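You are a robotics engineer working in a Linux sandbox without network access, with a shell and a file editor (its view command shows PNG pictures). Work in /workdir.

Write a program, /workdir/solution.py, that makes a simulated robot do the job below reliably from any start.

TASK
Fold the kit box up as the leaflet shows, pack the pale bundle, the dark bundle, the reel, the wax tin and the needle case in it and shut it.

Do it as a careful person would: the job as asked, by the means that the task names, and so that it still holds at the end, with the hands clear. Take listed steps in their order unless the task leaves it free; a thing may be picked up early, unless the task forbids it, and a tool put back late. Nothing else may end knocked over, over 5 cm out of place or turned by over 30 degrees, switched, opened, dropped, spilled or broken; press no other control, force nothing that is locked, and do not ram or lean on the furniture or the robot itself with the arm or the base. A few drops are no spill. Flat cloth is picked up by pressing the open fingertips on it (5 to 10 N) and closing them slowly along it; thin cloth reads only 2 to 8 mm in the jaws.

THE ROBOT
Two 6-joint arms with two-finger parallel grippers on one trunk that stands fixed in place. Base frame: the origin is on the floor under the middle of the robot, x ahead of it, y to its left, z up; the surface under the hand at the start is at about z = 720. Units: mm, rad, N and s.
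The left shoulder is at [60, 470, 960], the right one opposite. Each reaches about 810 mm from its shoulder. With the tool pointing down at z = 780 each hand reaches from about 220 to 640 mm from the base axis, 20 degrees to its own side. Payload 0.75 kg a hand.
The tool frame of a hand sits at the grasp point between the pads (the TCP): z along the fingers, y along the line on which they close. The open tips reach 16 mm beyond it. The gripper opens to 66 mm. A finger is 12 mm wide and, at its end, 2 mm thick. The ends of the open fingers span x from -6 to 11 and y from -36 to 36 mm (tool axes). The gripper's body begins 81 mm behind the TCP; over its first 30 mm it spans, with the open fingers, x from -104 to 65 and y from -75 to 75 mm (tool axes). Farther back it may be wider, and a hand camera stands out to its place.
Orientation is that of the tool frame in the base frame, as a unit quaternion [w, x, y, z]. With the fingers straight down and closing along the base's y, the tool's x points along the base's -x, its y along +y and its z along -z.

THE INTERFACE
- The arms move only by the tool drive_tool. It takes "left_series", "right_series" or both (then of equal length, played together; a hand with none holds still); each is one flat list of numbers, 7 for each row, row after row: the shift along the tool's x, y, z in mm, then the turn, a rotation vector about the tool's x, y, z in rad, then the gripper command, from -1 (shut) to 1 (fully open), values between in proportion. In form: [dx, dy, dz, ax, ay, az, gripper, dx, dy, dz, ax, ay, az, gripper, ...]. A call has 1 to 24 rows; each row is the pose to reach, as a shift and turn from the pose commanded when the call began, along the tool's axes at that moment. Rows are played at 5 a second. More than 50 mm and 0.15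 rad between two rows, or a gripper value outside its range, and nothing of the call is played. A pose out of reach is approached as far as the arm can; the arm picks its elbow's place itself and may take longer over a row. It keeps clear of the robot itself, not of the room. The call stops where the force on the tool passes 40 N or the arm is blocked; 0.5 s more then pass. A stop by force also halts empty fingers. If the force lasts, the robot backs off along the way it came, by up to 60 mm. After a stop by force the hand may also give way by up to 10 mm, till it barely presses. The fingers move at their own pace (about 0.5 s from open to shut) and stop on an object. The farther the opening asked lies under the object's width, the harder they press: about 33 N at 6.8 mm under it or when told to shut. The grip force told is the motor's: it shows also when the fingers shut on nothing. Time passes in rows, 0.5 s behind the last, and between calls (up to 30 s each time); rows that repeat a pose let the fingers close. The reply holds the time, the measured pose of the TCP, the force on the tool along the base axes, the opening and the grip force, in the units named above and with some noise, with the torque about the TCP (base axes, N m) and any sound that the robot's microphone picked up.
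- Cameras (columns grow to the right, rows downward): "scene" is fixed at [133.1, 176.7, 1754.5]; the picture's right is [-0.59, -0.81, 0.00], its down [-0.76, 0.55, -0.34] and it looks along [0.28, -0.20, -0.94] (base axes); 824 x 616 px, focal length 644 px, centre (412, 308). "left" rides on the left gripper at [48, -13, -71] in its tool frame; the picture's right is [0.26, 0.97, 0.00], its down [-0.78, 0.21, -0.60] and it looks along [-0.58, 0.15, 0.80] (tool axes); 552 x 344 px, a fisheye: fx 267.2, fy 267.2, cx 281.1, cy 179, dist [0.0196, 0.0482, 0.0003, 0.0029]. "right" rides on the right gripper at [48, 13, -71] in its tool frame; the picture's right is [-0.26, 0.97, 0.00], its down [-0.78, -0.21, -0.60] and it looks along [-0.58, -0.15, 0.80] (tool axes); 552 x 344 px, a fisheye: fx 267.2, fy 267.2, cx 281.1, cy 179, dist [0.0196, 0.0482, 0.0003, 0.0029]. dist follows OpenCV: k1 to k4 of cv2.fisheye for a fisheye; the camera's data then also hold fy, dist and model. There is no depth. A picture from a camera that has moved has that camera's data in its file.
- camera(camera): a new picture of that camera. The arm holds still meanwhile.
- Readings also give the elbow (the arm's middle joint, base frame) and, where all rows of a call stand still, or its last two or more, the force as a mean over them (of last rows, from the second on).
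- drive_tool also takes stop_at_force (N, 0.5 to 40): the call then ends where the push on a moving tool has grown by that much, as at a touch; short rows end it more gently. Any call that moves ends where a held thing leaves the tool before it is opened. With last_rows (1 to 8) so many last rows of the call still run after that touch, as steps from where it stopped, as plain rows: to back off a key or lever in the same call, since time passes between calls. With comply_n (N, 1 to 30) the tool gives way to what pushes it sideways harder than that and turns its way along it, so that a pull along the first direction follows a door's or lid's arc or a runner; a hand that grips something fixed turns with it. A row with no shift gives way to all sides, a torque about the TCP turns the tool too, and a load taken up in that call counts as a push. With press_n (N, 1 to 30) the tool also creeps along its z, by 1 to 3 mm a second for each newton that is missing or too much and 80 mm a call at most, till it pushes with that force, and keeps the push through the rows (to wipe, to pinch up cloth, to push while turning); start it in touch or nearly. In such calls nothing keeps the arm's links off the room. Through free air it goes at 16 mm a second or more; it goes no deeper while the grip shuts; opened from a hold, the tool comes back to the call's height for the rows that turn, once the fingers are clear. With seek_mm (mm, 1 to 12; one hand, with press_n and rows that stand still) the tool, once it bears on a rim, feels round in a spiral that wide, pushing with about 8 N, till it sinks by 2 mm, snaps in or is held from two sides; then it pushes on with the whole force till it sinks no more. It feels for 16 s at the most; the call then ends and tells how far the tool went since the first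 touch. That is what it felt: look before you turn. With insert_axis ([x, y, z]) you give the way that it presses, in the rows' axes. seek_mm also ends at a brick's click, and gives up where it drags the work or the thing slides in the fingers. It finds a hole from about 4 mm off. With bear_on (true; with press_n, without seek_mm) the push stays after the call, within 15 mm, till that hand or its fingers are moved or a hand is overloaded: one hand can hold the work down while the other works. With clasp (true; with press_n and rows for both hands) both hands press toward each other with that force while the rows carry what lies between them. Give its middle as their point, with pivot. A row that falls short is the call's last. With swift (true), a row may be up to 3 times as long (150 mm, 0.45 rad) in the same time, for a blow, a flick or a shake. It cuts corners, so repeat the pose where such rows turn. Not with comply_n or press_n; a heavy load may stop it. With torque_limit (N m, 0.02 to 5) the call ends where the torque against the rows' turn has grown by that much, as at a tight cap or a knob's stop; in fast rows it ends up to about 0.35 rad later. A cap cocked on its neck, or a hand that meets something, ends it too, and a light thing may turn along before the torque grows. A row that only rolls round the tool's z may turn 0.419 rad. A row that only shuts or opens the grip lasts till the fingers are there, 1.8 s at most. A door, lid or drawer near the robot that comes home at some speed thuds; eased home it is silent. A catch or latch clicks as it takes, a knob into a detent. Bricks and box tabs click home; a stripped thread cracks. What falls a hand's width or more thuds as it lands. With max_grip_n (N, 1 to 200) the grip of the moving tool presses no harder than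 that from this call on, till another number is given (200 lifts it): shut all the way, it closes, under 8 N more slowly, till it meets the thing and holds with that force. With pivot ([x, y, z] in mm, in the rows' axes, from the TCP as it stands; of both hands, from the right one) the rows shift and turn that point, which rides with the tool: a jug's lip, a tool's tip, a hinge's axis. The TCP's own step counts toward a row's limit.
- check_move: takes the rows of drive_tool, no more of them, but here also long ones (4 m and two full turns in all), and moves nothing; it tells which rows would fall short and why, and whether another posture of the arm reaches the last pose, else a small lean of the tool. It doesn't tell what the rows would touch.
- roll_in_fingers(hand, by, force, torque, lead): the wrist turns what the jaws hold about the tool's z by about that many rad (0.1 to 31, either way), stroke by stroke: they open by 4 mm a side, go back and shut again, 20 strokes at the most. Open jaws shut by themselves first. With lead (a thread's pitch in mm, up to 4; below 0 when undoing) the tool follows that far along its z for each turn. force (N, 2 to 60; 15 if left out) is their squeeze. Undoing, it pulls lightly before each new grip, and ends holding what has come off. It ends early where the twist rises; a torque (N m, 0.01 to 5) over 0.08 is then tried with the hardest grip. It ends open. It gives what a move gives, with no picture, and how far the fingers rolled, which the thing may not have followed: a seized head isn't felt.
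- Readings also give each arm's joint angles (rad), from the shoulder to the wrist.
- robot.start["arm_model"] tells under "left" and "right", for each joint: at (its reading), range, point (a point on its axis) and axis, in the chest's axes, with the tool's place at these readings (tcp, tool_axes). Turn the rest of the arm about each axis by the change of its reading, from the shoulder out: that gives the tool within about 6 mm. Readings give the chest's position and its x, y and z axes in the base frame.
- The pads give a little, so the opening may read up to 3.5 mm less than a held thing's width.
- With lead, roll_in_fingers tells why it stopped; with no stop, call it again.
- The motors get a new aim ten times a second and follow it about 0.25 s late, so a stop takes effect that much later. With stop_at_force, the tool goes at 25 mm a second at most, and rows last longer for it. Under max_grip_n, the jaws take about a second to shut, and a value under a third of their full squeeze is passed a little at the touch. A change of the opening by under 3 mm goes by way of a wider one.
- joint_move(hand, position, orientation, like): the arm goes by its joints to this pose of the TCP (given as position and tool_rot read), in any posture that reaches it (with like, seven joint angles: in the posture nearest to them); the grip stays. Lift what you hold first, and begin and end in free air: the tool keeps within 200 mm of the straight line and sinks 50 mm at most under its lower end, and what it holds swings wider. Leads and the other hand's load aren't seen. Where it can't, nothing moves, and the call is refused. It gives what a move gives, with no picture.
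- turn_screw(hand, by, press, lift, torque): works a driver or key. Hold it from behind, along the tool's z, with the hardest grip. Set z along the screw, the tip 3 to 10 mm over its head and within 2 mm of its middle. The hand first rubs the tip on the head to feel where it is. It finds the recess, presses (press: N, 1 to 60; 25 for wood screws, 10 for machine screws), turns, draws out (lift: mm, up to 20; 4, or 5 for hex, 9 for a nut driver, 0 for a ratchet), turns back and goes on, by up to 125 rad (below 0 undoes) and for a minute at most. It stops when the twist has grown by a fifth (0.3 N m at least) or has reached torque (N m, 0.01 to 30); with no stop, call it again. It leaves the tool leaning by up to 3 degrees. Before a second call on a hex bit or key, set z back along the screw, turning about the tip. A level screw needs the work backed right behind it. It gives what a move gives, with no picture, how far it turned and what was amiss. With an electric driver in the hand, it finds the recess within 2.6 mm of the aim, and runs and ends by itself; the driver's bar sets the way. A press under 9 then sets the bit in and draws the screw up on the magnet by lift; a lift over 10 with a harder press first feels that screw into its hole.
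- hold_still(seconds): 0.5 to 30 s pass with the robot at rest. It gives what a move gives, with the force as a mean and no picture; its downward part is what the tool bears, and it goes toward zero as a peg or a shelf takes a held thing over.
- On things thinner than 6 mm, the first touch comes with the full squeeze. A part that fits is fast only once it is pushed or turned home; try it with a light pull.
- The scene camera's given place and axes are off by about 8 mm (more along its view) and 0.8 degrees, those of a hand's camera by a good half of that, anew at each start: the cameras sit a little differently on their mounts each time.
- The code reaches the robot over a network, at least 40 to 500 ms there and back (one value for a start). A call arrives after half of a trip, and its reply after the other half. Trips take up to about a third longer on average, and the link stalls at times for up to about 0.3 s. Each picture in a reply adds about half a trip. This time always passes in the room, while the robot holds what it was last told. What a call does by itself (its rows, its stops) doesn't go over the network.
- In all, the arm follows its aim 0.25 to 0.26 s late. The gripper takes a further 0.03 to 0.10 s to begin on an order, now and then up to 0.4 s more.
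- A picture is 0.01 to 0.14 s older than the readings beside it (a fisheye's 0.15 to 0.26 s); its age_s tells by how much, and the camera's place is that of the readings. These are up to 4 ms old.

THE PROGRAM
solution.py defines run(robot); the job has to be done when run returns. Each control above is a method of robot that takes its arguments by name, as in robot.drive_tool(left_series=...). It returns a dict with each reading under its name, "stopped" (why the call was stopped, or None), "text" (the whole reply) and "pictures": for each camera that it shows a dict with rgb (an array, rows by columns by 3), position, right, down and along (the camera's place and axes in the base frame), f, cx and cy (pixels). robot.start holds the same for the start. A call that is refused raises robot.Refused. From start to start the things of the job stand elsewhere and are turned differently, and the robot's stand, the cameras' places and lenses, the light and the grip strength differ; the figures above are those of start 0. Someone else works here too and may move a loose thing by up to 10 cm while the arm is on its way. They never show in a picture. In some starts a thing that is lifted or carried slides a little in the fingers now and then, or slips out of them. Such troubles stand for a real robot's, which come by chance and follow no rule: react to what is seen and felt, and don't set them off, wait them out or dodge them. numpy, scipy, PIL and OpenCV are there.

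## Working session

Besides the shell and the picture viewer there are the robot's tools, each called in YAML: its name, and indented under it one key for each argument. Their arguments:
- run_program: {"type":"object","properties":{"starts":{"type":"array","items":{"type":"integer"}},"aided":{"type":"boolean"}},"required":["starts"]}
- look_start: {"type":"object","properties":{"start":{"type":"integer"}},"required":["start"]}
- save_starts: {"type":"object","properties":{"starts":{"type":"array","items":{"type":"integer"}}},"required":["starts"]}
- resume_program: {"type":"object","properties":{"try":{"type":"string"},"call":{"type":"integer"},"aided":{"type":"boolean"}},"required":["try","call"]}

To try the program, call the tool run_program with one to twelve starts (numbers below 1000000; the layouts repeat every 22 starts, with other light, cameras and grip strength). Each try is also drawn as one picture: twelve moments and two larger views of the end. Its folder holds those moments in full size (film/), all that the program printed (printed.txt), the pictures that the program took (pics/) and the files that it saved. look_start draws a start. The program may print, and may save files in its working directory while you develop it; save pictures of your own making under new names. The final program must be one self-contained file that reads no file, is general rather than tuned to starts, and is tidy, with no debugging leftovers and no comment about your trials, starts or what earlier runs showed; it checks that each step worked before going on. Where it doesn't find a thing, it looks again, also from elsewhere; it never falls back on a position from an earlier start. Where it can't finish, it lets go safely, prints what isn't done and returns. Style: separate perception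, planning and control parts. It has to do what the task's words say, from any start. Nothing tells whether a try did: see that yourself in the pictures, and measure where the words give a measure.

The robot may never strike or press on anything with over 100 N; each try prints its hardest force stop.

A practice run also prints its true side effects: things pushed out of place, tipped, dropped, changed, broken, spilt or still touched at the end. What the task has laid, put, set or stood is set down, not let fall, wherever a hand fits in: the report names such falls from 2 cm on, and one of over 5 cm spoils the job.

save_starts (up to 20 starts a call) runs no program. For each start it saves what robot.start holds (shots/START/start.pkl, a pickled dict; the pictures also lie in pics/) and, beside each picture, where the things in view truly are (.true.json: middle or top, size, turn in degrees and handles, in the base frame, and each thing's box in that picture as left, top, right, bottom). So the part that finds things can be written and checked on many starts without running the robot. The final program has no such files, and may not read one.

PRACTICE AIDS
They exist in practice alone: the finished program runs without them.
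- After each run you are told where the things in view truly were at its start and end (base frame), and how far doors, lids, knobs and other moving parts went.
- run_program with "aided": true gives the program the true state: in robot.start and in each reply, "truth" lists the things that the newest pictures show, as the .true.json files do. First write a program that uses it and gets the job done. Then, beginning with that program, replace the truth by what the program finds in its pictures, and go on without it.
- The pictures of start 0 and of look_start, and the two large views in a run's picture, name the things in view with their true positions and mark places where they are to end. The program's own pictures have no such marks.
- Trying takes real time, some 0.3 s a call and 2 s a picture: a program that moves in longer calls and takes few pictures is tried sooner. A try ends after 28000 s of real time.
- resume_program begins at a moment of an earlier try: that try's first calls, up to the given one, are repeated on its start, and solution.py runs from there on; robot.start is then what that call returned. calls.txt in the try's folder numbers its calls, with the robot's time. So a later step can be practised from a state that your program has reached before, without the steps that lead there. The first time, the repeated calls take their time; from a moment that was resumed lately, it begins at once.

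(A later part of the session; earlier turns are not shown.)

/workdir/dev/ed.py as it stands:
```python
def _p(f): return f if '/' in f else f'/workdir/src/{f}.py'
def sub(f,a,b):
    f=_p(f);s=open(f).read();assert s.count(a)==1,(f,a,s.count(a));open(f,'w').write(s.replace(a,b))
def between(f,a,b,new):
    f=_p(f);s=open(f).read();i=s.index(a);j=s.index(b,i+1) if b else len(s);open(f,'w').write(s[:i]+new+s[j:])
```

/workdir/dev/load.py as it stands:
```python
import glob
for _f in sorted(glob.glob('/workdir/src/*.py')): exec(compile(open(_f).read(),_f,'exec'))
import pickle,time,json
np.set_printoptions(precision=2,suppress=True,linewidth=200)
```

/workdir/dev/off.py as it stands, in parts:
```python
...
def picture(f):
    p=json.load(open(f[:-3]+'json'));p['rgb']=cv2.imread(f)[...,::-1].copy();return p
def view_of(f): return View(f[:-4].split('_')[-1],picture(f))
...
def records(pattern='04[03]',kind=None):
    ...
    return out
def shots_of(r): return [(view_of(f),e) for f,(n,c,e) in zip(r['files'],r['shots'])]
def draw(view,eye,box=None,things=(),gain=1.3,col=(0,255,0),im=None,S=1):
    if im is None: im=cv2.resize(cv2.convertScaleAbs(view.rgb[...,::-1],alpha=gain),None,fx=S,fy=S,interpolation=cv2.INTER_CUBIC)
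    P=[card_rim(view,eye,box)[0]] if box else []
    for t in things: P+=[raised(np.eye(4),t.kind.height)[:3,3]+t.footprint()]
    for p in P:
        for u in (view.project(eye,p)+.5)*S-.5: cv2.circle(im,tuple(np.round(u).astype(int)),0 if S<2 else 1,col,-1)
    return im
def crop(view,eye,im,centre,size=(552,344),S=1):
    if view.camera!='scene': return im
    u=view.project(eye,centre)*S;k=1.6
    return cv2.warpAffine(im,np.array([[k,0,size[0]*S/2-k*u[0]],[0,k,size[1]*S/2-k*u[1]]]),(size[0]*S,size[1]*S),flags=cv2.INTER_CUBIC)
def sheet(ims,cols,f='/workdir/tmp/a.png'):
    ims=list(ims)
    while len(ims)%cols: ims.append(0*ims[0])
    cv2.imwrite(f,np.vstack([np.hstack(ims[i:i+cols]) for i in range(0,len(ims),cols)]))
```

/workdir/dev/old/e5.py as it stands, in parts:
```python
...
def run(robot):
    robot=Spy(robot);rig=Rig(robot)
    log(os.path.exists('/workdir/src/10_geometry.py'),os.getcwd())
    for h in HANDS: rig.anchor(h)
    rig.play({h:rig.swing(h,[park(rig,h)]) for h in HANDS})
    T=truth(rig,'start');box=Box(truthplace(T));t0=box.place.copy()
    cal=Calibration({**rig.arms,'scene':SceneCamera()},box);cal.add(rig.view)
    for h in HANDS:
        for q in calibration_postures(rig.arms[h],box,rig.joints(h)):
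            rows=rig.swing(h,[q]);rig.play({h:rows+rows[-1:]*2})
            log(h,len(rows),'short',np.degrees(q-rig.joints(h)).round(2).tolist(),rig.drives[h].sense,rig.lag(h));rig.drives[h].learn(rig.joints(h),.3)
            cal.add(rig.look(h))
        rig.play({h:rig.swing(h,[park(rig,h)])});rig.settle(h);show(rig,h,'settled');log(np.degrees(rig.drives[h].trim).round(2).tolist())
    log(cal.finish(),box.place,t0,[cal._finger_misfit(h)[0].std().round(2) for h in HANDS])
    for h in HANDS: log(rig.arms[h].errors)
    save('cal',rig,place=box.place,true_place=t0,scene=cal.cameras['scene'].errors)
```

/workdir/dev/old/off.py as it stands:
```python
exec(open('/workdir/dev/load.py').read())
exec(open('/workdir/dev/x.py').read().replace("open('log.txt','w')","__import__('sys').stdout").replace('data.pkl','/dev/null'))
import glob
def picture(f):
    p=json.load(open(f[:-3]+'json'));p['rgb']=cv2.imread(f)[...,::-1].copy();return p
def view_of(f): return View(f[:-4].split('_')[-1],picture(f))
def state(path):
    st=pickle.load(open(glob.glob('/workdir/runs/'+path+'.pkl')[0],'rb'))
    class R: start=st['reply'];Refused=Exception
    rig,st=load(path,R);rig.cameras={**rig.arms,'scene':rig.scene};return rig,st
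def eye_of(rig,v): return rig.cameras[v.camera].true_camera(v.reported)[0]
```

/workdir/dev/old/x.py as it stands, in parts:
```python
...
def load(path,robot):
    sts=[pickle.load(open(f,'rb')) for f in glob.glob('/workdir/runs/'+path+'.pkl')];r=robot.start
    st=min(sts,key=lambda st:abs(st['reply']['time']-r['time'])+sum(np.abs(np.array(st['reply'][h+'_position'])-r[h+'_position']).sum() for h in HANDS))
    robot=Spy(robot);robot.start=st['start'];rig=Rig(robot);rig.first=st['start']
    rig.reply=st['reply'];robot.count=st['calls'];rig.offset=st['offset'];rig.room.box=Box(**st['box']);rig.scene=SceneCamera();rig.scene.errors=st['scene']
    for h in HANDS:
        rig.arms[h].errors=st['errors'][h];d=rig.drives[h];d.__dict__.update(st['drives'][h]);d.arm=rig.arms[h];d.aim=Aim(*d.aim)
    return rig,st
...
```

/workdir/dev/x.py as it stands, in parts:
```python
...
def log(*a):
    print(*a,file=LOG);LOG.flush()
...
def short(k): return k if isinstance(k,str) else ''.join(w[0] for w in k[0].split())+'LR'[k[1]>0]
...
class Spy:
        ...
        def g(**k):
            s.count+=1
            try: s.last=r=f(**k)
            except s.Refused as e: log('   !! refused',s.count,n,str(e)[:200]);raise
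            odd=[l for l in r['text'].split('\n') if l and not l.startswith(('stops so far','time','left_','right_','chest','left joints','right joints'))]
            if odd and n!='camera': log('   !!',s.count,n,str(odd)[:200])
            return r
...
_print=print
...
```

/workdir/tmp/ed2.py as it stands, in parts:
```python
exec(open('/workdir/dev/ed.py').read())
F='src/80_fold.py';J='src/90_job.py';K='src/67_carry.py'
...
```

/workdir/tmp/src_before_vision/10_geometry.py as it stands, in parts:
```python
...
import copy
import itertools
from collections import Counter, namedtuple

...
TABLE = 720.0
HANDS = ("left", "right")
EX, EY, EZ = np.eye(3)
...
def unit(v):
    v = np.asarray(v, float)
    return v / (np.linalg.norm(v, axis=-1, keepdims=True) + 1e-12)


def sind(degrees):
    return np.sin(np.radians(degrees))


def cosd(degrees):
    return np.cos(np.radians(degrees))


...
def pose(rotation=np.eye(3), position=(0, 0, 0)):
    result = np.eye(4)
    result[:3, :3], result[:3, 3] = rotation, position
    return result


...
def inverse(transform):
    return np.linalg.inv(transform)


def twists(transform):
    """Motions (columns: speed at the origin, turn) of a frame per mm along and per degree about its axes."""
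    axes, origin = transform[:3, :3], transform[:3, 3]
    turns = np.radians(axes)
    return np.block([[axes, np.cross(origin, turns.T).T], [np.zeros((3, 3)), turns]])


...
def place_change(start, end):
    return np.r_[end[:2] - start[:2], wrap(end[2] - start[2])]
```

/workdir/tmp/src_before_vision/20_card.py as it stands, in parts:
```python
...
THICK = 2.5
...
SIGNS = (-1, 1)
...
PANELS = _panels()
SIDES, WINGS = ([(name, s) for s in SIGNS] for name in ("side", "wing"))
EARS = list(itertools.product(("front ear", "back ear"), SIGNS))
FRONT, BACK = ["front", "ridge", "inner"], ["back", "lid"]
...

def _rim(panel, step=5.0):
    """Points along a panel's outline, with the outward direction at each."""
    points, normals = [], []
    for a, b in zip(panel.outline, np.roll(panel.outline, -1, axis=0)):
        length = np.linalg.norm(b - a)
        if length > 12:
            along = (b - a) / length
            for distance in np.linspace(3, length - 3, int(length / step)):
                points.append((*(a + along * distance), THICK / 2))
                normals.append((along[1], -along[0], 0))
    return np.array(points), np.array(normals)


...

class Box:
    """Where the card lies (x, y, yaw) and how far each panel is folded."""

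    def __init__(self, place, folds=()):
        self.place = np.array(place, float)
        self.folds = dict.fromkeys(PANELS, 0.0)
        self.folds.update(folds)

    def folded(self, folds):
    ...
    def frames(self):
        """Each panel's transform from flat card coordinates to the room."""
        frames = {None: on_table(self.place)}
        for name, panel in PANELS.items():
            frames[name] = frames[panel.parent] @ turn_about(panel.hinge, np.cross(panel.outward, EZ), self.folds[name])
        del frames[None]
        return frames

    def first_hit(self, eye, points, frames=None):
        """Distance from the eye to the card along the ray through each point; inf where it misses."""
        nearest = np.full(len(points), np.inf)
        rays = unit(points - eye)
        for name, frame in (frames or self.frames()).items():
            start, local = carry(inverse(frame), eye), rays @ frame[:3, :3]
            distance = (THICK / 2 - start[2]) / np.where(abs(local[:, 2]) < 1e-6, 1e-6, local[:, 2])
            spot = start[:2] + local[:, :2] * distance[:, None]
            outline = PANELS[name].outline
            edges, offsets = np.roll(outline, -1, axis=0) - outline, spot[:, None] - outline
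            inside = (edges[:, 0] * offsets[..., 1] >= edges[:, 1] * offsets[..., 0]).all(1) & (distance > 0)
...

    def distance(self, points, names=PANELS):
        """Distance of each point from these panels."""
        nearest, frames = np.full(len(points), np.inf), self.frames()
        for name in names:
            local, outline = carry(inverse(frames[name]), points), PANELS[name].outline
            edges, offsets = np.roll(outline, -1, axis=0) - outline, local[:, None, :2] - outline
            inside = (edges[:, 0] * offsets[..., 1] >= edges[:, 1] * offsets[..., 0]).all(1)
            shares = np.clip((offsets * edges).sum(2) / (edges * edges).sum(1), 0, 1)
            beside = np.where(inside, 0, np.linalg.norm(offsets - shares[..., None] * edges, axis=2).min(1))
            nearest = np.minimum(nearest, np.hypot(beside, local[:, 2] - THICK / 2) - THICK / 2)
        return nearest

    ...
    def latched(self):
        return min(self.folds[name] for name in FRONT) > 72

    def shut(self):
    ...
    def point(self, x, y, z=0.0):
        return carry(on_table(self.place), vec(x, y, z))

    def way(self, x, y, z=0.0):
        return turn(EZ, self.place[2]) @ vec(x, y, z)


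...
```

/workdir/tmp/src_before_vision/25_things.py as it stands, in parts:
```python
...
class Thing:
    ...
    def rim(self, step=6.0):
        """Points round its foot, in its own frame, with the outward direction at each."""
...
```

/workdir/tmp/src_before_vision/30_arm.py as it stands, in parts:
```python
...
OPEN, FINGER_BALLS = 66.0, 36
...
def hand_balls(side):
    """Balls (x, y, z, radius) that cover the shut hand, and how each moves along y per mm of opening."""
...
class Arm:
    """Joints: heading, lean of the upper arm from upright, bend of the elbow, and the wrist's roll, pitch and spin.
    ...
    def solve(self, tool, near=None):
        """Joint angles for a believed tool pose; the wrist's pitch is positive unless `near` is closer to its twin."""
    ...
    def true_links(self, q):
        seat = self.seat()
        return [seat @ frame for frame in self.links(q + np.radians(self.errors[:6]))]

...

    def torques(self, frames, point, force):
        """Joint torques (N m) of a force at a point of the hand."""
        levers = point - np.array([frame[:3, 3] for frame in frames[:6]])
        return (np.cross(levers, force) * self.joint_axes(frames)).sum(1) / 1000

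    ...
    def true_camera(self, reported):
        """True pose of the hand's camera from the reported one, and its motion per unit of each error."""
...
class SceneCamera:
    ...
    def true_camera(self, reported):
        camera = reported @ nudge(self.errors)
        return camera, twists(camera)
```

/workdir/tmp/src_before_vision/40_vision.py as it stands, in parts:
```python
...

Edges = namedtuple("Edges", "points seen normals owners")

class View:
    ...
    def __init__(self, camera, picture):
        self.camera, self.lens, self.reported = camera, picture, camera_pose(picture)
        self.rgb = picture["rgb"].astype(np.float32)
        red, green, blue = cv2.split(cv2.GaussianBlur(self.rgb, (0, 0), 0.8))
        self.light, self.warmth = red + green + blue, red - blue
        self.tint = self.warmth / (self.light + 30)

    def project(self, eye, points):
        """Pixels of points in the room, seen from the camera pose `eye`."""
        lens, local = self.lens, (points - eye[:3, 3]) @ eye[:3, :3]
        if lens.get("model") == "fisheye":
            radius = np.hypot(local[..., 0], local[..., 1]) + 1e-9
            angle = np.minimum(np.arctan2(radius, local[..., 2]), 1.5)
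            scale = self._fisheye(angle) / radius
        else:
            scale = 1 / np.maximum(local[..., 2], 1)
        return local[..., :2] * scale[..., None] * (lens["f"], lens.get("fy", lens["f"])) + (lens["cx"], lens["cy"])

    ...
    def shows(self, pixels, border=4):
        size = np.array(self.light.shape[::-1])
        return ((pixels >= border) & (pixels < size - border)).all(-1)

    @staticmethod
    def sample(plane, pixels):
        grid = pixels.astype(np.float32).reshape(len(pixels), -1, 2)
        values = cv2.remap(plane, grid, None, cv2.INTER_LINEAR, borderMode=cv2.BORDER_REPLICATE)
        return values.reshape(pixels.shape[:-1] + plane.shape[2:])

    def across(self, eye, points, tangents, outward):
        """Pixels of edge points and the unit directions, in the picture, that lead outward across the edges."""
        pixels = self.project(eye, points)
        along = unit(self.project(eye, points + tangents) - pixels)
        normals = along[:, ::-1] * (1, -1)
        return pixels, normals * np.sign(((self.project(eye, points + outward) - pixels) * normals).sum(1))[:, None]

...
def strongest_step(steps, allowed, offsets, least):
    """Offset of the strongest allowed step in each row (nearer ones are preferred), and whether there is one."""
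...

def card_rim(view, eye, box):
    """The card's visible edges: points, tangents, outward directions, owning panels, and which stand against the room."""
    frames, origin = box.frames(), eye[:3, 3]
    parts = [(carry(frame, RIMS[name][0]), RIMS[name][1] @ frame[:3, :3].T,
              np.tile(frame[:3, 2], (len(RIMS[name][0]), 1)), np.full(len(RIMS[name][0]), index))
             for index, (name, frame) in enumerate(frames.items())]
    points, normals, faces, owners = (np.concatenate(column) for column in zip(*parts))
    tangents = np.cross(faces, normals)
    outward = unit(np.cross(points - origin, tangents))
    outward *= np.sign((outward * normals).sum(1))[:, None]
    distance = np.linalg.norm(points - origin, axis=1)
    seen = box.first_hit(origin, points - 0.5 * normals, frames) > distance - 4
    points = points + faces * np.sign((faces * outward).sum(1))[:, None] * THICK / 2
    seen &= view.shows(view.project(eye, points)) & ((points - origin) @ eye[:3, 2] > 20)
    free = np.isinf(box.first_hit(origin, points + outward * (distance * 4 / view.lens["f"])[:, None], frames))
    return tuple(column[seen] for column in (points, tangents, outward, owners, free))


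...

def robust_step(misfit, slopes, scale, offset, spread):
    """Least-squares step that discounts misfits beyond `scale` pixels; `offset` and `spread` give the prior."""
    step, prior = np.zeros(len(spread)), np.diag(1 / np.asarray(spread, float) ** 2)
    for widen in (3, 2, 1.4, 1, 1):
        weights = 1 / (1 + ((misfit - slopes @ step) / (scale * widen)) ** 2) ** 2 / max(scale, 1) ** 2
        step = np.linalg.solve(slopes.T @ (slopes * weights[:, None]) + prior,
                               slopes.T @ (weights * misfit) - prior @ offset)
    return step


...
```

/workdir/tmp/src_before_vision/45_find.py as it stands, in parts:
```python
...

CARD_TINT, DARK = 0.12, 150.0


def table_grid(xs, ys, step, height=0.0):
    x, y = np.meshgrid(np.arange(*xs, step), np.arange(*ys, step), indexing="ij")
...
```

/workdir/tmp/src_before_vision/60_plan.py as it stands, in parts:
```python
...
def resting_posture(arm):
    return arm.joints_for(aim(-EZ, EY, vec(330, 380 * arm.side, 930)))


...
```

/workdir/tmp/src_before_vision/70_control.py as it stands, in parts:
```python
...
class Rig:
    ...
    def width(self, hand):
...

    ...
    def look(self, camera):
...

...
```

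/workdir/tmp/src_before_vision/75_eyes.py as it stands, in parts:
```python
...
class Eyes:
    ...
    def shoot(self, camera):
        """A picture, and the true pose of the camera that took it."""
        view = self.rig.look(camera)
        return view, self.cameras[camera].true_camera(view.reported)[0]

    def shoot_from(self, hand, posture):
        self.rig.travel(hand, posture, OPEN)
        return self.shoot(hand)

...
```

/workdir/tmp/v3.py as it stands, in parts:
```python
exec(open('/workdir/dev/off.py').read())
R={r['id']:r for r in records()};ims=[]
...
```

```bash
cd /workdir; cat > tmp/ed1.py <<'E'
exec(open('/workdir/dev/ed.py').read())
between('20_card','def _rim(panel','class Box:','''def _rim(name, step=5.0):
    """Points along a panel's outline, with the outward direction at each and whether the card is cut there."""
    outline, rows = PANELS[name].outline, []
    creases = [panel for other_name, panel in PANELS.items() if panel.parent and name in (other_name, panel.parent)]
    for a, b in zip(outline, np.roll(outline, -1, axis=0)):
        length = np.linalg.norm(b - a)
        if length > 12:
            along = (b - a) / length
            cut = all(abs((np.array([a, b]) - panel.hinge[:2]) @ panel.outward[:2]).max() > 0.1 for panel in creases)
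            rows += [((*(a + along * distance), THICK / 2), (along[1], -along[0], 0), cut)
                     for distance in np.linspace(3, length - 3, int(length / step))]
    return tuple(np.array(column) for column in zip(*rows))


def _hinge_twist(panel):
    """The 4 x 4 rate of a panel's pose as it folds, per rad."""
    twist, axis = np.zeros((4, 4)), np.cross(panel.outward, EZ)
    twist[:3] = np.cross(axis, [EX, EY, EZ, -panel.hinge]).T
    return twist


RIMS = {name: _rim(name) for name in PANELS}
HINGES = {name: _hinge_twist(panel) for name, panel in PANELS.items()}
CORNERS = np.array([[(*corner, THICK / 2, 1) for corner in np.pad(panel.outline, ((0, 6 - len(panel.outline)), (0, 0)), "edge")]
                    for panel in PANELS.values()])


''')
between('20_card','        for name, panel in PANELS.items():\n            frames[name]','    def distance(self, points, names','''        for name, panel in PANELS.items():
            hinge, fold = HINGES[name], self.folds[name]
            frames[name] = frames[panel.parent] @ (np.eye(4) + sind(fold) * hinge + (1 - cosd(fold)) * hinge @ hinge)
        del frames[None]
        return frames

    def first_hit(self, eye, points, frames=None):
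        """Distance from the eye to the card along the ray through each point; inf where it misses."""
        frames, rays = np.array(list((frames or self.frames()).values()))[:, :3], unit(points - eye).T
        corners = CORNERS @ frames.transpose(0, 2, 1) - eye
        depths = (corners[:, 0] * frames[..., 2]).sum(1)[:, None]
        bounds = np.cross(corners, np.roll(corners, -1, axis=1)) * np.sign(depths)[..., None]
        return np.where((bounds @ rays > -1e-6).all(1), abs(depths) / (abs(frames[..., 2] @ rays) + 1e-9), np.inf).min(0)

''')
sub('40_vision','''        self.tint = self.warmth / (self.light + 30)
''','''        self.tint = self.warmth / (self.light + 30)
        self.clear = np.ones_like(self.light)

    def hide_fingers(self, mount, balls):
        """Mark where the camera's own fingers, given as balls in the tool frame, block the view."""
        ring = np.array([(cosd(angle), sind(angle), 0) for angle in range(0, 360, 45)]) @ mount[:3, :3].T
        for finger in np.split(balls, 2):
            pixels = self.project(mount, finger[:, None, :3] + (1.3 * finger[:, None, 3:] + 1.2) * ring)
            cv2.fillConvexPoly(self.clear, cv2.convexHull(np.int32(pixels.reshape(-1, 2))), 0)
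''')
between('40_vision','def card_rim(','def robust_step','''RIM_POINTS, RIM_NORMALS, RIM_CUT = (np.concatenate(column) for column in zip(*RIMS.values()))
RIM_OWNERS = np.concatenate([[index] * len(rim[0]) for index, rim in enumerate(RIMS.values())])


def placed_rim(frames):
    """The points of all rims in the room, with their outward directions and their panels' upward ones."""
    frames = np.array(list(frames.values()))[RIM_OWNERS, :3]
    points, normals = (np.einsum("nij,nj->ni", frames[..., :3], column) for column in (RIM_POINTS, RIM_NORMALS))
    return points + frames[..., 3], normals, frames[..., 2]


def card_rim(view, eye, box, against_room):
    """The card's visible edges, either those against the room or its cut edges against itself.

    Gives points, tangents, outward directions and owning panels.
    """
    frames, origin = box.frames(), eye[:3, 3]
    points, normals, faces = placed_rim(frames)
    tangents = np.cross(faces, normals)
    outward = unit(np.cross(points - origin, tangents))
    outward *= np.sign((outward * normals).sum(1))[:, None]
    distance = np.linalg.norm(points - origin, axis=1)
    seen = box.first_hit(origin, points - 0.5 * normals, frames) > distance - 4
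    outmost = points + faces * np.sign((faces * outward).sum(1))[:, None] * THICK / 2
    free = np.isinf(box.first_hit(origin, outmost + outward * (distance * 4 / view.lens["f"])[:, None], frames))
    shows_cut = RIM_CUT & ((normals * (origin - points)).sum(1) > 0.1 * distance)
    pixels = view.project(eye, points := outmost if against_room else points)
    seen &= view.shows(pixels) & (view.sample(view.clear, pixels)[:] > 0.5) & ((points - origin) @ eye[:3, 2] > 20)
    return tuple(column[seen & (free if against_room else shows_cut & ~free)] for column in (points, tangents, outward, RIM_OWNERS))


def match_outline(view, eye, box, window):
    """Match the card's outline against the room to steps from card colour to a cooler one."""
    points, tangents, outward, owners = card_rim(view, eye, box, True)
    pixels, normals = view.across(eye, points, tangents, outward)
    offsets = np.arange(-window - 4, window + 4.1, 0.5)
    line = pixels[:, None] + offsets[:, None] * normals[:, None]
    warmth, tint, light = (view.sample(plane, line) for plane in (view.warmth, view.tint, view.light))
    inner, outer = np.s_[:, :-16], np.s_[:, 16:]
    allowed = ((tint[inner] > 0.11) & (tint[inner] - tint[outer] > 0.1) & (tint[outer] < 0.1)
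               & (light[outer] > 0.33 * light[inner]) & view.shows(line[outer], 1) & view.shows(line[inner], 1))
    offset, found = strongest_step(warmth[:, 6:-10] - warmth[:, 10:-6], allowed, offsets[8:-8], 8)
    return Edges(*(column[found] for column in (points, pixels + normals * offset[:, None], normals, owners)))


def match_cuts(view, eye, box, window):
    """Match the cut edges that stand before the card itself to rough bands in the picture."""
    points, tangents, outward, owners = card_rim(view, eye, box, False)
    pixels, normals = view.across(eye, points, tangents, outward)
    offsets = np.arange(-window, window + 0.1, 0.5)
    rough = view.sample(view.roughness, pixels[:, None] + offsets[:, None] * normals[:, None])
    offset, found = strongest_step(rough, True, offsets, 0.05)
    return Edges(*(column[found] for column in (points, pixels + normals * offset[:, None], normals, owners)))


''')
sub('40_vision','''    def sample(plane, pixels):
        grid''','''    def sample(plane, pixels):
        if not pixels.size:
            return np.zeros(pixels.shape[:-1] + plane.shape[2:])
        grid''')
sub('40_vision',"pixels)[:] > 0.5","pixels) > 0.5")
sub('40_vision','''    def hide_fingers(''','''    @functools.cached_property
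    def cardness(self):
        """From 1 on the card to -1 off it; 0 where the robot may be in the way."""
        cardness = np.clip((self.tint - CARD_TINT) / 0.04, -1, 1)
        return np.where(cardness > 0, cardness, cardness * np.clip((self.light - 90) / 60, 0, 1)) * self.clear

    @functools.cached_property
    def roughness(self):
        """How steeply the light changes from pixel to pixel, as a share of itself."""
        light = np.log(cv2.GaussianBlur(self.rgb.sum(2), (0, 0), 0.5) + 30)
        return cv2.GaussianBlur(np.hypot(cv2.Sobel(light, -1, 1, 0), cv2.Sobel(light, -1, 0, 1)) / 8, (0, 0), 1.0)

    def hide_fingers(''')
sub('10_geometry','import itertools\n','import functools\nimport itertools\n')
sub('45_find','CARD_TINT, DARK = 0.12, 150.0\n\n\n','')
sub('40_vision','Edges = namedtuple(','CARD_TINT, DARK = 0.12, 150.0\nEdges = namedtuple(')
sub('/workdir/dev/off.py','card_rim(view,eye,box)[0]] if box','card_rim(view,eye,box,k)[0] for k in(0,1)] if box')
sub('/workdir/dev/off.py',"def shots_of(r): return [(view_of(f),e) for f,(n,c,e) in zip(r['files'],r['shots'])]","""def shots_of(r):
    S=[(view_of(f),e) for f,(n,c,e) in zip(r['files'],r['shots'])]
    for v,e in S:
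        if v.camera!='scene': B,s=hand_balls(1 if v.camera=='left' else -1);v.hide_fingers(r['mounts'][v.camera],(B+OPEN*s)[:FINGER_BALLS])
    return S""")
E
python3 tmp/ed1.py
cat > src/47_folds.py <<'E'
# ======================================================================================
# Perception: where the card lies and how far its panels are folded
# ======================================================================================

FOLD_RANGES = {"front": (0, 96), "ridge": (-6, 96), "inner": (-6, 108), "back": (0, 93), "lid": (-21, 99), "flap": (0, 96),
               **dict.fromkeys(SIDES + WINGS, (0, 114)), **dict.fromkeys(EARS, (-36, 120))}
FOLD_AXES = {name: 3 + index for index, name in enumerate(PANELS)}
PLACE_AXES = [0, 1, 2]


def hangs_on(name, ancestor):
    return name == ancestor or (name is not None and hangs_on(PANELS[name].parent, ancestor))


class CardFit:
    """Fits the card to pictures. A state holds its place, then the folds of all panels."""

    CARRIED = np.array([[hangs_on(name, ancestor) for ancestor in PANELS] for name in PANELS])
    STARTS = np.flatnonzero(np.diff(RIM_OWNERS)) + 1

    def __init__(self, shots, expected, worked):
        """`worked` names the panels whose folds may be far from those of the `expected` box."""
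        self.shots, self.worked = shots, [name for name in worked if name in FOLD_RANGES]
        locked = SIDES + EARS[:2] + FRONT if expected.latched() and "front" not in worked else []
        self.loose = [name for name in FOLD_RANGES if name not in locked]
        self.expected = np.r_[expected.place, list(expected.folds.values())]
        self.doubt = np.r_[0.3, 0.3, 1, [0.5 if name in worked else 4 for name in PANELS]]
        self.cuts = [(np.clip(view.roughness / 0.06, 0, 2) * (view.cardness > 0) - 1) * abs(view.cardness) for view, _ in shots]

    @staticmethod
    def box(state):
        return Box(state[:3], zip(PANELS, state[3:]))

    def score(self, state):
        """About how many pixels bear a state out: card colour within its outline, rough bands on its cut edges."""
        box = self.box(state)
        points, normals, faces = placed_rim(frames := box.frames())
        total = -abs(state - self.expected) @ self.doubt
        for (view, eye), cuts in zip(self.shots, self.cuts):
            rays = points - eye[:3, 3]
            facing, distance = -(normals * rays).sum(1), np.linalg.norm(rays, axis=1)
            pixels = view.project(eye, points + faces * (np.sign(facing * (faces * rays).sum(1)) * THICK / 2)[:, None])
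            covered = np.zeros(view.light.shape, np.uint8)
            for outline in np.split(np.int32(8 * pixels), self.STARTS):
                cv2.fillPoly(covered, [outline], 1, shift=3)
            total += cv2.mean(view.cardness, covered)[0] * cv2.countNonZero(covered)
            chosen = np.flatnonzero(RIM_CUT & (facing > 0.1 * distance) & (points[:, 2] > TABLE + 8) & view.shows(pixels))
            chosen = chosen[box.first_hit(eye[:3, 3], (points - 0.5 * normals)[chosen], frames) > distance[chosen] - 4]
            total += view.sample(cuts, view.project(eye, points[chosen])) @ (12 * view.lens["f"] / distance[chosen])
        return total

    def climb(self, state, axes, sizes):
        """Go along these axes, by ever smaller steps, for as long as the score grows."""
        best = self.score(state)
        for size in sizes:
            for axis, sign in list(itertools.product(axes, SIGNS)) * 2:
                step = np.eye(len(state))[axis] * sign * size / (3 if axis == 2 else 1)
                while (score := self.score(trial := self._within_ranges(state + step))) > best:
                    state, best = trial, score
        return state

    def variants(self, state, names, step):
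        """The state with these panels at all combinations of folds, the best first."""
        trials, axes = [state], [FOLD_AXES[name] for name in names]
        for folds in itertools.product(*(np.linspace(*FOLD_RANGES[name], 1 + int(np.ptp(FOLD_RANGES[name]) / step)) for name in names)):
            trials.append(state.copy())
            trials[-1][axes] = folds
        return sorted(trials, key=self.score, reverse=True)

    def scan(self, state, names):
        for name in names:
            state = self.variants(state, [name], 3)[0]
        return state

    def refine(self, state, windows):
        """Match edges, and move the card and its panels by least squares."""
        spread = np.r_[4, 4, 2, [4 if name in self.loose else 1e-3 for name in PANELS]]
        start = state
        for window in windows:
            box, rows = self.box(state), []
            frames = box.frames()
            motions = np.array([twists(frames[name] @ pose(position=panel.hinge))[:, 3:] @ np.cross(panel.outward, EZ)
                                for name, panel in PANELS.items()]).T
            for (view, eye), match in itertools.product(self.shots, (match_outline, match_cuts)):
                misfit, slopes = view.misfit(eye, edges := match(view, eye, box, window))
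                rows.append((misfit, np.c_[slopes @ twists(pose(position=box.point(0, 0)))[:, [0, 1, 5]],
                                           slopes @ motions * self.CARRIED[edges.owners]]))
            state = state + robust_step(*(np.concatenate(column) for column in zip(*rows)), window / 3, state - start, spread)
        return state

    def _within_ranges(self, state):
        for name in self.worked:
            state[FOLD_AXES[name]] = np.clip(state[FOLD_AXES[name]], *FOLD_RANGES[name])
        return state

    def search(self):
        """The box that fits best, however far from the expected one."""
        axes = PLACE_AXES + [FOLD_AXES[name] for name in self.worked]
        state = self.climb(self.expected, PLACE_AXES, (12, 3))
        starts = [state] + self.variants(state, self.worked, 20)[:2] * (len(self.worked) > 1)
        state = max((self.climb(self.scan(start, self.worked), axes, (3, 1)) for start in starts), key=self.score)
        self.coarse = state = self.scan(state, self.loose)
        return self.box(self.refine(state, (6, 4, 3, 3)))

    def track(self):
        """The box that fits best, if only the worked panels have moved by much."""
        axes = PLACE_AXES + [FOLD_AXES[name] for name in self.worked]
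        self.loose = self.worked
        self.coarse = state = self.climb(self.expected, axes[::-1], (4, 2, 1))
        return self.box(self.refine(state, (12, 8, 5, 3, 3)))
E
cat > dev/ecard.py <<'E'
"ecard.py N(shots) step [ids]"
import os;os.environ['OMP_NUM_THREADS']=os.environ['OPENBLAS_NUM_THREADS']='1'
exec(open('/workdir/dev/off.py').read());cv2.setNumThreads(1)
import multiprocessing as mp
n=int(sys.argv[1]);R=[r for r in records(os.environ.get('RUNS','04[034]'),'card') if len(r['shots'])==n and r['true']]
R=[r for r in R if r['id'] in sys.argv[3:]] if sys.argv[3:] else [r for r in R if os.environ.get('TASK','') in r['task']][::int(sys.argv[2])]
def one(r):
    t0=time.process_time();S=shots_of(r);old=Box(*r['box']);t=Box(*r['true']);mode=os.environ.get('MODE','');g=np.random.default_rng(len(r['task'])+int(r['id'].split('.')[-1]))
    if 'p' in mode: old.place+=g.uniform(-1,1,3)*(50,50,15)
    if 'f' in mode: old.folds.update({k:g.uniform(*FOLD_RANGES[k]) for k in r['what'] if k in FOLD_RANGES})
    f=CardFit(S,old,r['what']);b=f.search() if n>1 else f.track()
    return r['id'],r['task'],r['what'],t,b,f.box(f.coarse),time.process_time()-t0,f.score(np.r_[t.place,list(t.folds.values())])-f.score(f.coarse)
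with mp.Pool(2) as p: O=p.map(one,R,1)
pickle.dump([(i,k,w,t.__dict__,b.__dict__,c.__dict__) for i,k,w,t,b,c,*_ in O],open('/workdir/tmp/ecard.pkl','wb'))
E={};lim=float(os.environ.get('LIM',3))
for i,task,what,t,b,c,cpu,ds in O:
    d=place_change(t.place,b.place);E.setdefault('place',[]).append(d);bad={}
    for k in FOLD_RANGES:
        e=b.folds[k]-t.folds[k]
        if k in what or abs(t.folds[k])>2: E.setdefault((k if isinstance(k,str) else k[0])+('*' if k in what else ''),[]).append(e)
        if abs(e)>lim*(2.5 if k in('ridge','inner') else 1): bad[k]=e
    if bad or abs(d[:2]).max()>lim or abs(d[2])>lim/3 or sys.argv[3:]: _print(i,task[:20],'%.1fs'%cpu,d.round(1),'ds %d'%ds,' '.join(f'{short(k)} {t.folds[k]:.0f}>{c.folds[k]:.0f}>{b.folds[k]:.0f}' for k in (bad if not sys.argv[3:] else {**bad,**{k:0 for k in what}})))
for k,v in sorted(E.items()): v=np.array(v);_print(f'{k:11s}',len(v),'mean',v.mean(0).round(1),'sd',v.std(0).round(1),'p95',np.percentile(abs(v),95,axis=0).round(1),'max',abs(v).max(0).round(1))
_print('cpu',np.mean([o[6] for o in O]).round(1))
E
time python3 dev/ecard.py 3 12
```

```text
040.110.5 bring the card withi 2.3s [-0.3  0.2  0. ] ds -261 wR 0>0>-3
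040.110.22 bring the card withi 1.4s [-0.3 -0.3 -0. ] ds -129 wL 0>0>-3 wR 0>0>-4
040.112.5 fold side -1 5.9s [-0.1 -0.1 -0.1] ds -946 feL -10>93>91
040.116.15 fold front ear +1 2.7s [-0.2  0.3  0. ] ds -1797 wL 0>0>-3
040.117.9 fold front ear -1 2.5s [-0.5 -0.3  0.1] ds -1507 wL 0>39>28
040.119.26 bring the card withi 2.4s [ 0.1 -0.1  0. ] ds -530 flap 0>12>9
040.123.17 fold front ear +1 2.6s [-0.3  0.4 -0.1] ds -1234 feL 89>87>85
040.131.23 roll the front wall  4.9s [-0.6  0.1 -0.1] ds -1410 feL 90>87>85 feR 90>96>95
043.133.22 roll the front wall  4.1s [0.5 0.6 0.1] ds -1160 inner 101>89>90 feL 90>84>83 feR 90>84>85 beL 98>98>101
043.135.5 fold side +1 6.2s [ 0.  -0.1 -0.1] ds -1906 lid -0>0>-3 flap 0>51>42
043.142.26 roll the front wall  4.5s [-0.9 -0.6 -0.2] ds -999 ridge 78>58>56 feL 90>87>85 feR 90>93>93
043.144.43 fold wing +1 1.4s [-0.8  0.1  0. ] ds -540 flap 0>0>4
043.146.15 fold back ear +1 2.5s [-0.3  0.1  0.1] ds -1067 flap 0>0>-4
043.149.5 bring the card withi 2.0s [-0.1 -0.2  0.1] ds -226 wR 0>0>-3
043.149.22 raise the front wall 4.3s [-0.4  0.4  0.1] ds -1341 ridge 10>-4>-2 inner 1>15>16 wR 0>12>4
043.152.15 raise the front wall 3.4s [-0.4 -0.2 -0.1] ds -1358 wL 0>15>5 feL 90>90>87
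back ear    42 mean 0.4 sd 1.1 p95 2.5 max 3.7
back ear*   5 mean 0.3 sd 1.2 p95 2.1 max 2.4
back*       1 mean 1.1 sd 0.0 p95 1.1 max 1.1
flap        3 mean 0.4 sd 0.1 p95 0.5 max 0.5
flap*       3 mean -0.9 sd 0.7 p95 1.8 max 1.9
front       9 mean 0.0 sd 0.0 p95 0.1 max 0.1
front ear   39 mean -0.6 sd 2.1 p95 4.7 max 6.6
front ear*  8 mean 11.8 sd 33.5 p95 66.1 max 100.3
front*      6 mean -1.0 sd 0.8 p95 1.9 max 2.0
inner       9 mean 0.0 sd 0.1 p95 0.2 max 0.2
inner*      6 mean 1.8 sd 8.0 p95 13.8 max 14.7
lid         2 mean -0.2 sd 1.3 p95 1.4 max 1.4
lid*        1 mean -2.3 sd 0.0 p95 2.3 max 2.3
place       34 mean [-0.3 -0.1 -0. ] sd [0.4 0.3 0.1] p95 [0.8 0.6 0.2] max [1.2 0.7 0.2]
ridge       9 mean -0.0 sd 0.1 p95 0.2 max 0.2
ridge*      6 mean -3.4 sd 10.5 p95 19.7 max 22.4
side        43 mean 0.3 sd 0.5 p95 1.2 max 1.4
side*       4 mean 0.2 sd 0.6 p95 1.1 max 1.3
wing        13 mean 0.5 sd 0.5 p95 1.4 max 1.5
wing*       2 mean 0.1 sd 0.7 p95 0.8 max 0.8
cpu 2.9
real	0m56.698s
user	1m39.427s
sys	0m0.921s
```

```bash
cd /workdir; cat > tmp/v4.py <<'E'
exec(open('/workdir/dev/off.py').read())
O={o[0]:o for o in pickle.load(open('tmp/ecard.pkl','rb'))}
R={r['id']:r for r in records('04[034]')};ims=[]
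for i in sys.argv[1:]:
    r=R[i];t=Box(**O[i][3]);b=Box(**O[i][5 if os.environ.get('C') else 4])
    for v,e in shots_of(r): ims.append(crop(v,e,draw(v,e,b,col=(0,0,255),im=draw(v,e,t,gain=1.5)),t.point(0,70,20)))
sheet(ims,3)
E
C=1 python3 tmp/v4.py 040.112.5 040.117.9 043.135.5 043.142.26
```

```text
(no output)
```

View /workdir/tmp/a.png

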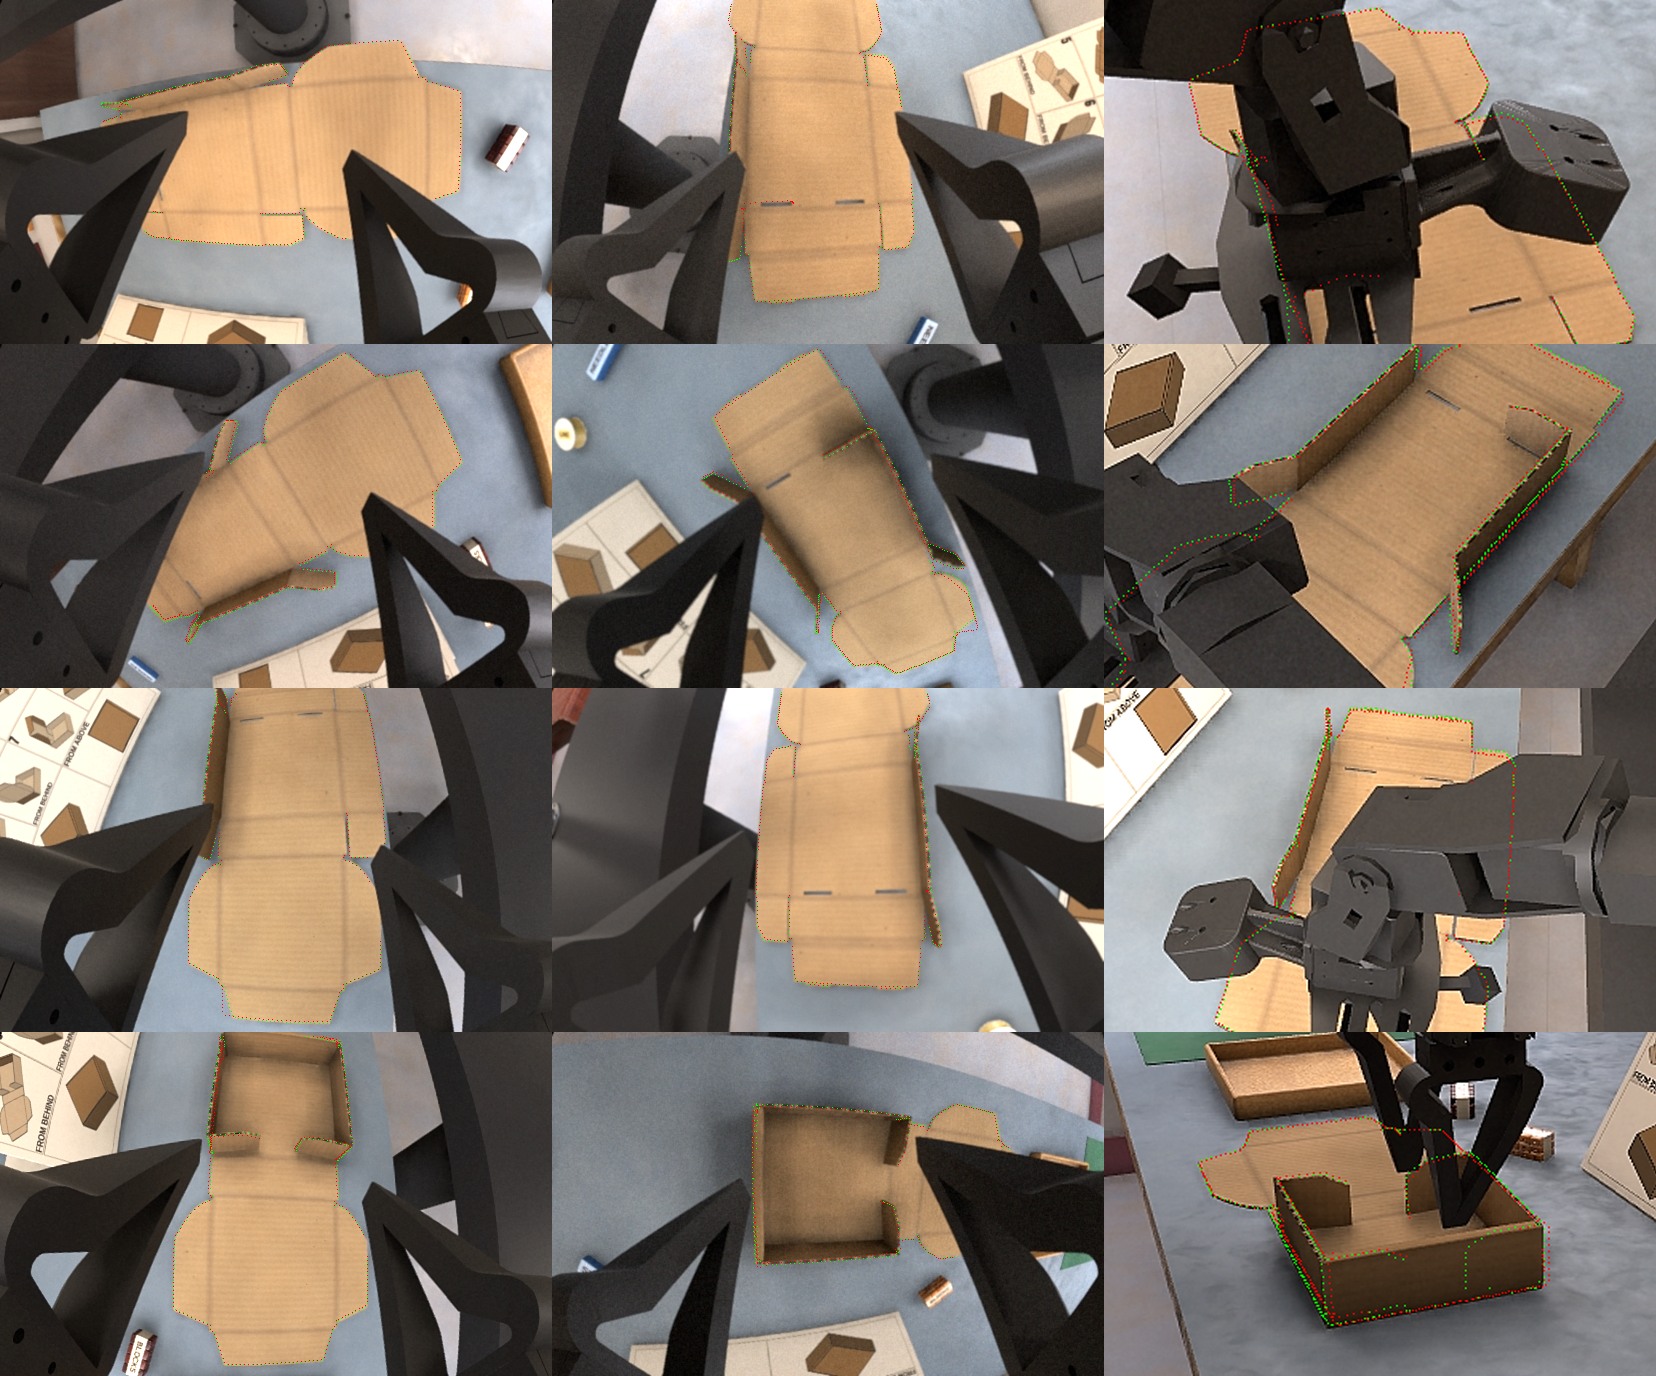

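```bash
cd /workdir; grep -n "def resting_posture" -A8 src/60_plan.py; grep -n "def viewing_posture" -A24 src/60_plan.py; sed -n '/^def front_lift_steps/,/^def flap_steps/p' src/65_strokes.py; grep -n "latched\|\.shut()" src/*.py | cut -c1-150; sed -n '/^def flat_sides/,/^def fork_step/p' src/65_strokes.py
```

```text
40:def resting_posture(arm):
41-    return arm.joints_for(aim(-EZ, EY, vec(330, 380 * arm.side, 930)))
42-
43-
44-def plan_route(arm, start, end, opening, room, others, enough=22.0):
45-    """Postures that lead from `start` to `end`, over and round what is in the way."""
46-    def clearance(postures):
47-        balls = np.concatenate([arm.body(q, opening) for q in postures])
48-        return min(room.clearance(balls).min(), gap_between(balls, others).min())
103:def viewing_posture(arm, room, eyes, target, points):
104-    """The posture, with the camera at one of the `eyes` and turned toward `target`, that shows most of the points."""
105-    best = (-np.inf, None, None)
106-    for eye, roll, pitch in itertools.product(eyes, range(0, 360, 30), (5, 20)):
107-        axes = aim(target - eye, EY, eye)[:3, :3] @ turn(EZ, roll) @ turn(EX, -pitch)
108-        tool = pose(axes, eye) @ inverse(arm.true_mount())
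109-        q = arm.joints_for(tool)
110-        score = min(150 * arm.margin(q), 30) - 3 * abs(q[3]) - 2 * abs(q[5])
111-        if score + 100 > best[0] and arm.margin(q) > 0.05:
112-            seen = in_sight(arm, tool, points)
113-            score += 100 * seen.mean()
114-            if score > best[0]:
115-                score -= 3 * max(0.0, 40 - room.clearance(arm.body(q, OPEN)).min())
116-                best = max(best, (score, q, seen), key=lambda entry: entry[0])
117-    if best[1] is None:
118-        raise Setback("no posture shows the place")
119-    return best[1:]
120-
121-
122-def survey_posture(arm, room, front):
123-    """A posture that shows the card's front part or its lid's part."""
124-    box, frames = room.box, room.box.frames()
125-    names = (["floor"] + FRONT + SIDES + EARS) if front else (["floor", "flap"] + BACK + WINGS + EARS[2:])
126-    points = np.concatenate([carry(frames[name], RIMS[name][0][::5]) for name in names])
127-    target = (points.min(0) + points.max(0)) / 2
def front_lift_steps(style, box, catch):
    """The outer pad carries the front's free edge up by friction."""
    crease, rows = Crease(box, "front"), ((4, 3, 1), (9, 6, 3), (15, 10, 5), (23, 14, 7), (38, 19, 9))
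    return [fork_step(style, crease, edge, preload * unit(crease.origin - edge) + 1.5 * EZ + catch.sideways * crease.along)
            for edge, preload in zip((box.edge(FRONT, folds) for folds in rows), (11, 10, 8, 6, 4))]


def front_rise_steps(style, box):
    """The outer pad pushes the front along till its wall stands."""
    crease, rows = Crease(box, "front"), ((22, 12, 5), (40, 17, 7), (58, 20, 8), (74, 24, 9), (86, 30, 11))
    return [fork_step(style, crease, box.edge(FRONT, folds) - 16 * crease.ray(max(sum(folds), 79)),
                      -2 * crease.out, OPEN if folds[0] < 50 else 30.0, 14)
            for folds in rows if folds[0] > crease.rest + 5]


def flap_steps(style, box):
src/20_card.py:129:    def latched(self):
src/47_folds.py:24:        locked = SIDES + EARS[:2] + FRONT if expected.latched() and "front" not in worked else []
src/67_carry.py:23:    if box.latched():
src/67_carry.py:41:    return abs(box.local(thing.footprint())[:, :2]).max() < INSIDE + 8 and box.latched()
src/90_job.py:54:        if not box.latched():
src/90_job.py:63:        if not box.shut():
```

```bash
cd /workdir; cat > tmp/ed1.py <<'E'
exec(open('/workdir/dev/ed.py').read())
between('40_vision','    def hide_fingers(','    def project(','''    def hide(self, eye, balls):
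        """Mark the part of the picture that these balls (x, y, z, radius), wrapped up together, may block."""
        ring = np.array([(cosd(angle), sind(angle), 0) for angle in range(0, 360, 45)]) @ eye[:3, :3].T
        pixels = self.project(eye, balls[:, None, :3] + (1.3 * balls[:, None, 3:] + 1.2) * ring)
        cv2.fillConvexPoly(self.clear, cv2.convexHull(np.int32(pixels.reshape(-1, 2))), 0)

''')
sub('30_arm','''    def torques(self''','''    def parts(self, q, opening):
        """Groups of balls that cover the two fingers, then the rest of the hand, the forearm and the upper arm."""
        frames, body = self.true_links(q), self.body(q, opening)
        joints = np.array([(*frames[k][:3, 3], radius) for k, radius in ((4, 34), (2, 42), (1, 48))])
        return np.split(body[:-8], [FINGER_BALLS // 2, FINGER_BALLS, FINGER_BALLS + 14]) + [joints[:2], joints[1:]]

    def torques(self''')
between('75_eyes','        view = self.rig.look(camera)\n','    def shoot_from','''        rig, view = self.rig, self.rig.look(camera)
        eye = self.cameras[camera].true_camera(view.reported)[0]
        for hand, arm in rig.arms.items():
            for balls in arm.parts(rig.joints(hand), rig.width(hand))[:2 if hand == camera else None]:
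                view.hide(eye, balls)
        return view, eye

''')
between('/workdir/dev/off.py','def shots_of(r)','def draw(','''@functools.cache
def arms_of(run):
    st=pickle.load(open(sorted(glob.glob(run+'/st_*.pkl'))[-1],'rb'));A={h:Arm(h,st['start']) for h in HANDS}
    for h in HANDS: A[h].errors=st['errors'][h]
    return A
def shots_of(r):
    S=[(view_of(f),e) for f,(n,c,e) in zip(r['files'],r['shots'])]
    for v,e in S:
        for h,a in arms_of(r['run']).items():
            P=a.parts(a.solve(v.reported@inverse(a.mount)),OPEN)[:2] if h==v.camera else a.parts(resting_posture(a),OPEN) if len(S)>1 else []
            for p in P: v.hide(e,p)
    return S
''')
sub('47_folds','''        self.cuts = [(np.clip(view.roughness / 0.06, 0, 2) * (view.cardness > 0) - 1) * abs(view.cardness) for view, _ in shots]
''','''        self.cuts = [(np.clip(view.roughness / 0.05, 0, 2) - 1) * np.clip(5 * cv2.GaussianBlur(view.cardness, (0, 0), 2) - 3.5, 0, 1)
                     for view, _ in shots]
''')
sub('20_card','''        return min(self.folds[name] for name in FRONT) > 72
''','''        return self.folds["front"] > 78 and sum(self.folds[name] for name in FRONT) > 245
''')
E
python3 tmp/ed1.py
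cat > tmp/v5.py <<'E'
exec(open('/workdir/dev/off.py').read())
R={r['id']:r for r in records('04[034]')};ims=[]
for i in sys.argv[1:]:
    r=R[i];t=Box(*r['true'])
    for v,e in shots_of(r):
        im=draw(v,e,None,gain=1.5);im[...,2]+=np.uint8((1-v.clear)*np.minimum(70,255-im[...,2]));ims.append(cv2.resize(im,(552,344)))
sheet(ims,3)
E
python3 tmp/v5.py 040.112.5 040.117.9 043.135.5 043.142.26; time python3 dev/ecard.py 3 12
```

```text
040.110.5 bring the card withi 2.4s [-0.3  0.2  0. ] ds -261 wR 0>0>-3
040.110.22 bring the card withi 1.4s [-0.3 -0.3 -0. ] ds -36 wL 0>0>-3 wR 0>0>-4
040.112.5 fold side -1 5.3s [-0.  -0.2 -0.2] ds -310 wR 0>0>-3
040.116.15 fold front ear +1 2.2s [-0.2  0.3  0. ] ds -559 wL 0>0>-3
040.117.9 fold front ear -1 2.8s [-0.5 -0.3  0.1] ds -623 wL 0>36>28
040.119.26 bring the card withi 2.4s [ 0.1 -0.1  0. ] ds -530 flap 0>12>9 wL 0>15>3
040.123.17 fold front ear +1 2.9s [-0.3  0.5 -0.1] ds -421 feL 89>89>85
040.131.23 roll the front wall  5.1s [-0.6  0.  -0.1] ds -448 feL 90>87>85 feR 90>90>85
043.133.22 roll the front wall  5.1s [0.4 0.7 0.1] ds -529 inner 101>90>92 feL 90>87>83 feR 90>96>95 beL 98>98>101
043.142.26 roll the front wall  5.0s [-1.  -1.1 -0.3] ds -608 ridge 78>89>86 inner 101>89>89 wR 0>39>31 feL 90>90>86 feR 90>93>86
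043.144.43 fold wing +1 1.8s [-0.8  0.1  0. ] ds -398 flap 0>0>5
043.146.15 fold back ear +1 3.1s [-0.2  0.1  0.1] ds -572 flap 0>0>-4
043.149.5 bring the card withi 2.8s [-0.1 -0.2  0.1] ds -226 wR 0>0>-3
043.152.15 raise the front wall 5.2s [-0.4 -0.2 -0.1] ds -552 wL 0>15>5 feL 90>90>87
back ear    42 mean 0.4 sd 1.1 p95 2.4 max 3.8
back ear*   5 mean 0.2 sd 1.3 p95 2.2 max 2.4
back*       1 mean 0.5 sd 0.0 p95 0.5 max 0.5
flap        3 mean 0.3 sd 0.3 p95 0.6 max 0.6
flap*       3 mean -0.7 sd 0.5 p95 1.4 max 1.5
front       9 mean 0.0 sd 0.0 p95 0.1 max 0.1
front ear   39 mean -0.7 sd 1.9 p95 4.6 max 6.4
front ear*  8 mean -0.8 sd 1.0 p95 2.4 max 2.7
front*      6 mean -1.2 sd 1.0 p95 2.5 max 2.6
inner       9 mean 0.0 sd 0.1 p95 0.2 max 0.2
inner*      6 mean -2.0 sd 6.4 p95 11.3 max 12.1
lid         2 mean -0.3 sd 1.4 p95 1.6 max 1.6
lid*        1 mean -1.5 sd 0.0 p95 1.5 max 1.5
place       34 mean [-0.3 -0.1 -0. ] sd [0.4 0.4 0.1] p95 [0.9 0.7 0.2] max [1.1 1.1 0.3]
ridge       9 mean -0.0 sd 0.1 p95 0.2 max 0.2
ridge*      6 mean 2.4 sd 3.9 p95 7.6 max 8.2
side        43 mean 0.3 sd 0.5 p95 1.2 max 1.4
side*       4 mean 0.2 sd 0.5 p95 0.9 max 1.1
wing        13 mean 0.5 sd 0.5 p95 1.3 max 1.4
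wing*       2 mean 0.3 sd 0.8 p95 1.1 max 1.1
cpu 3.1
real	0m57.956s
user	1m47.456s
sys	0m0.802s
```

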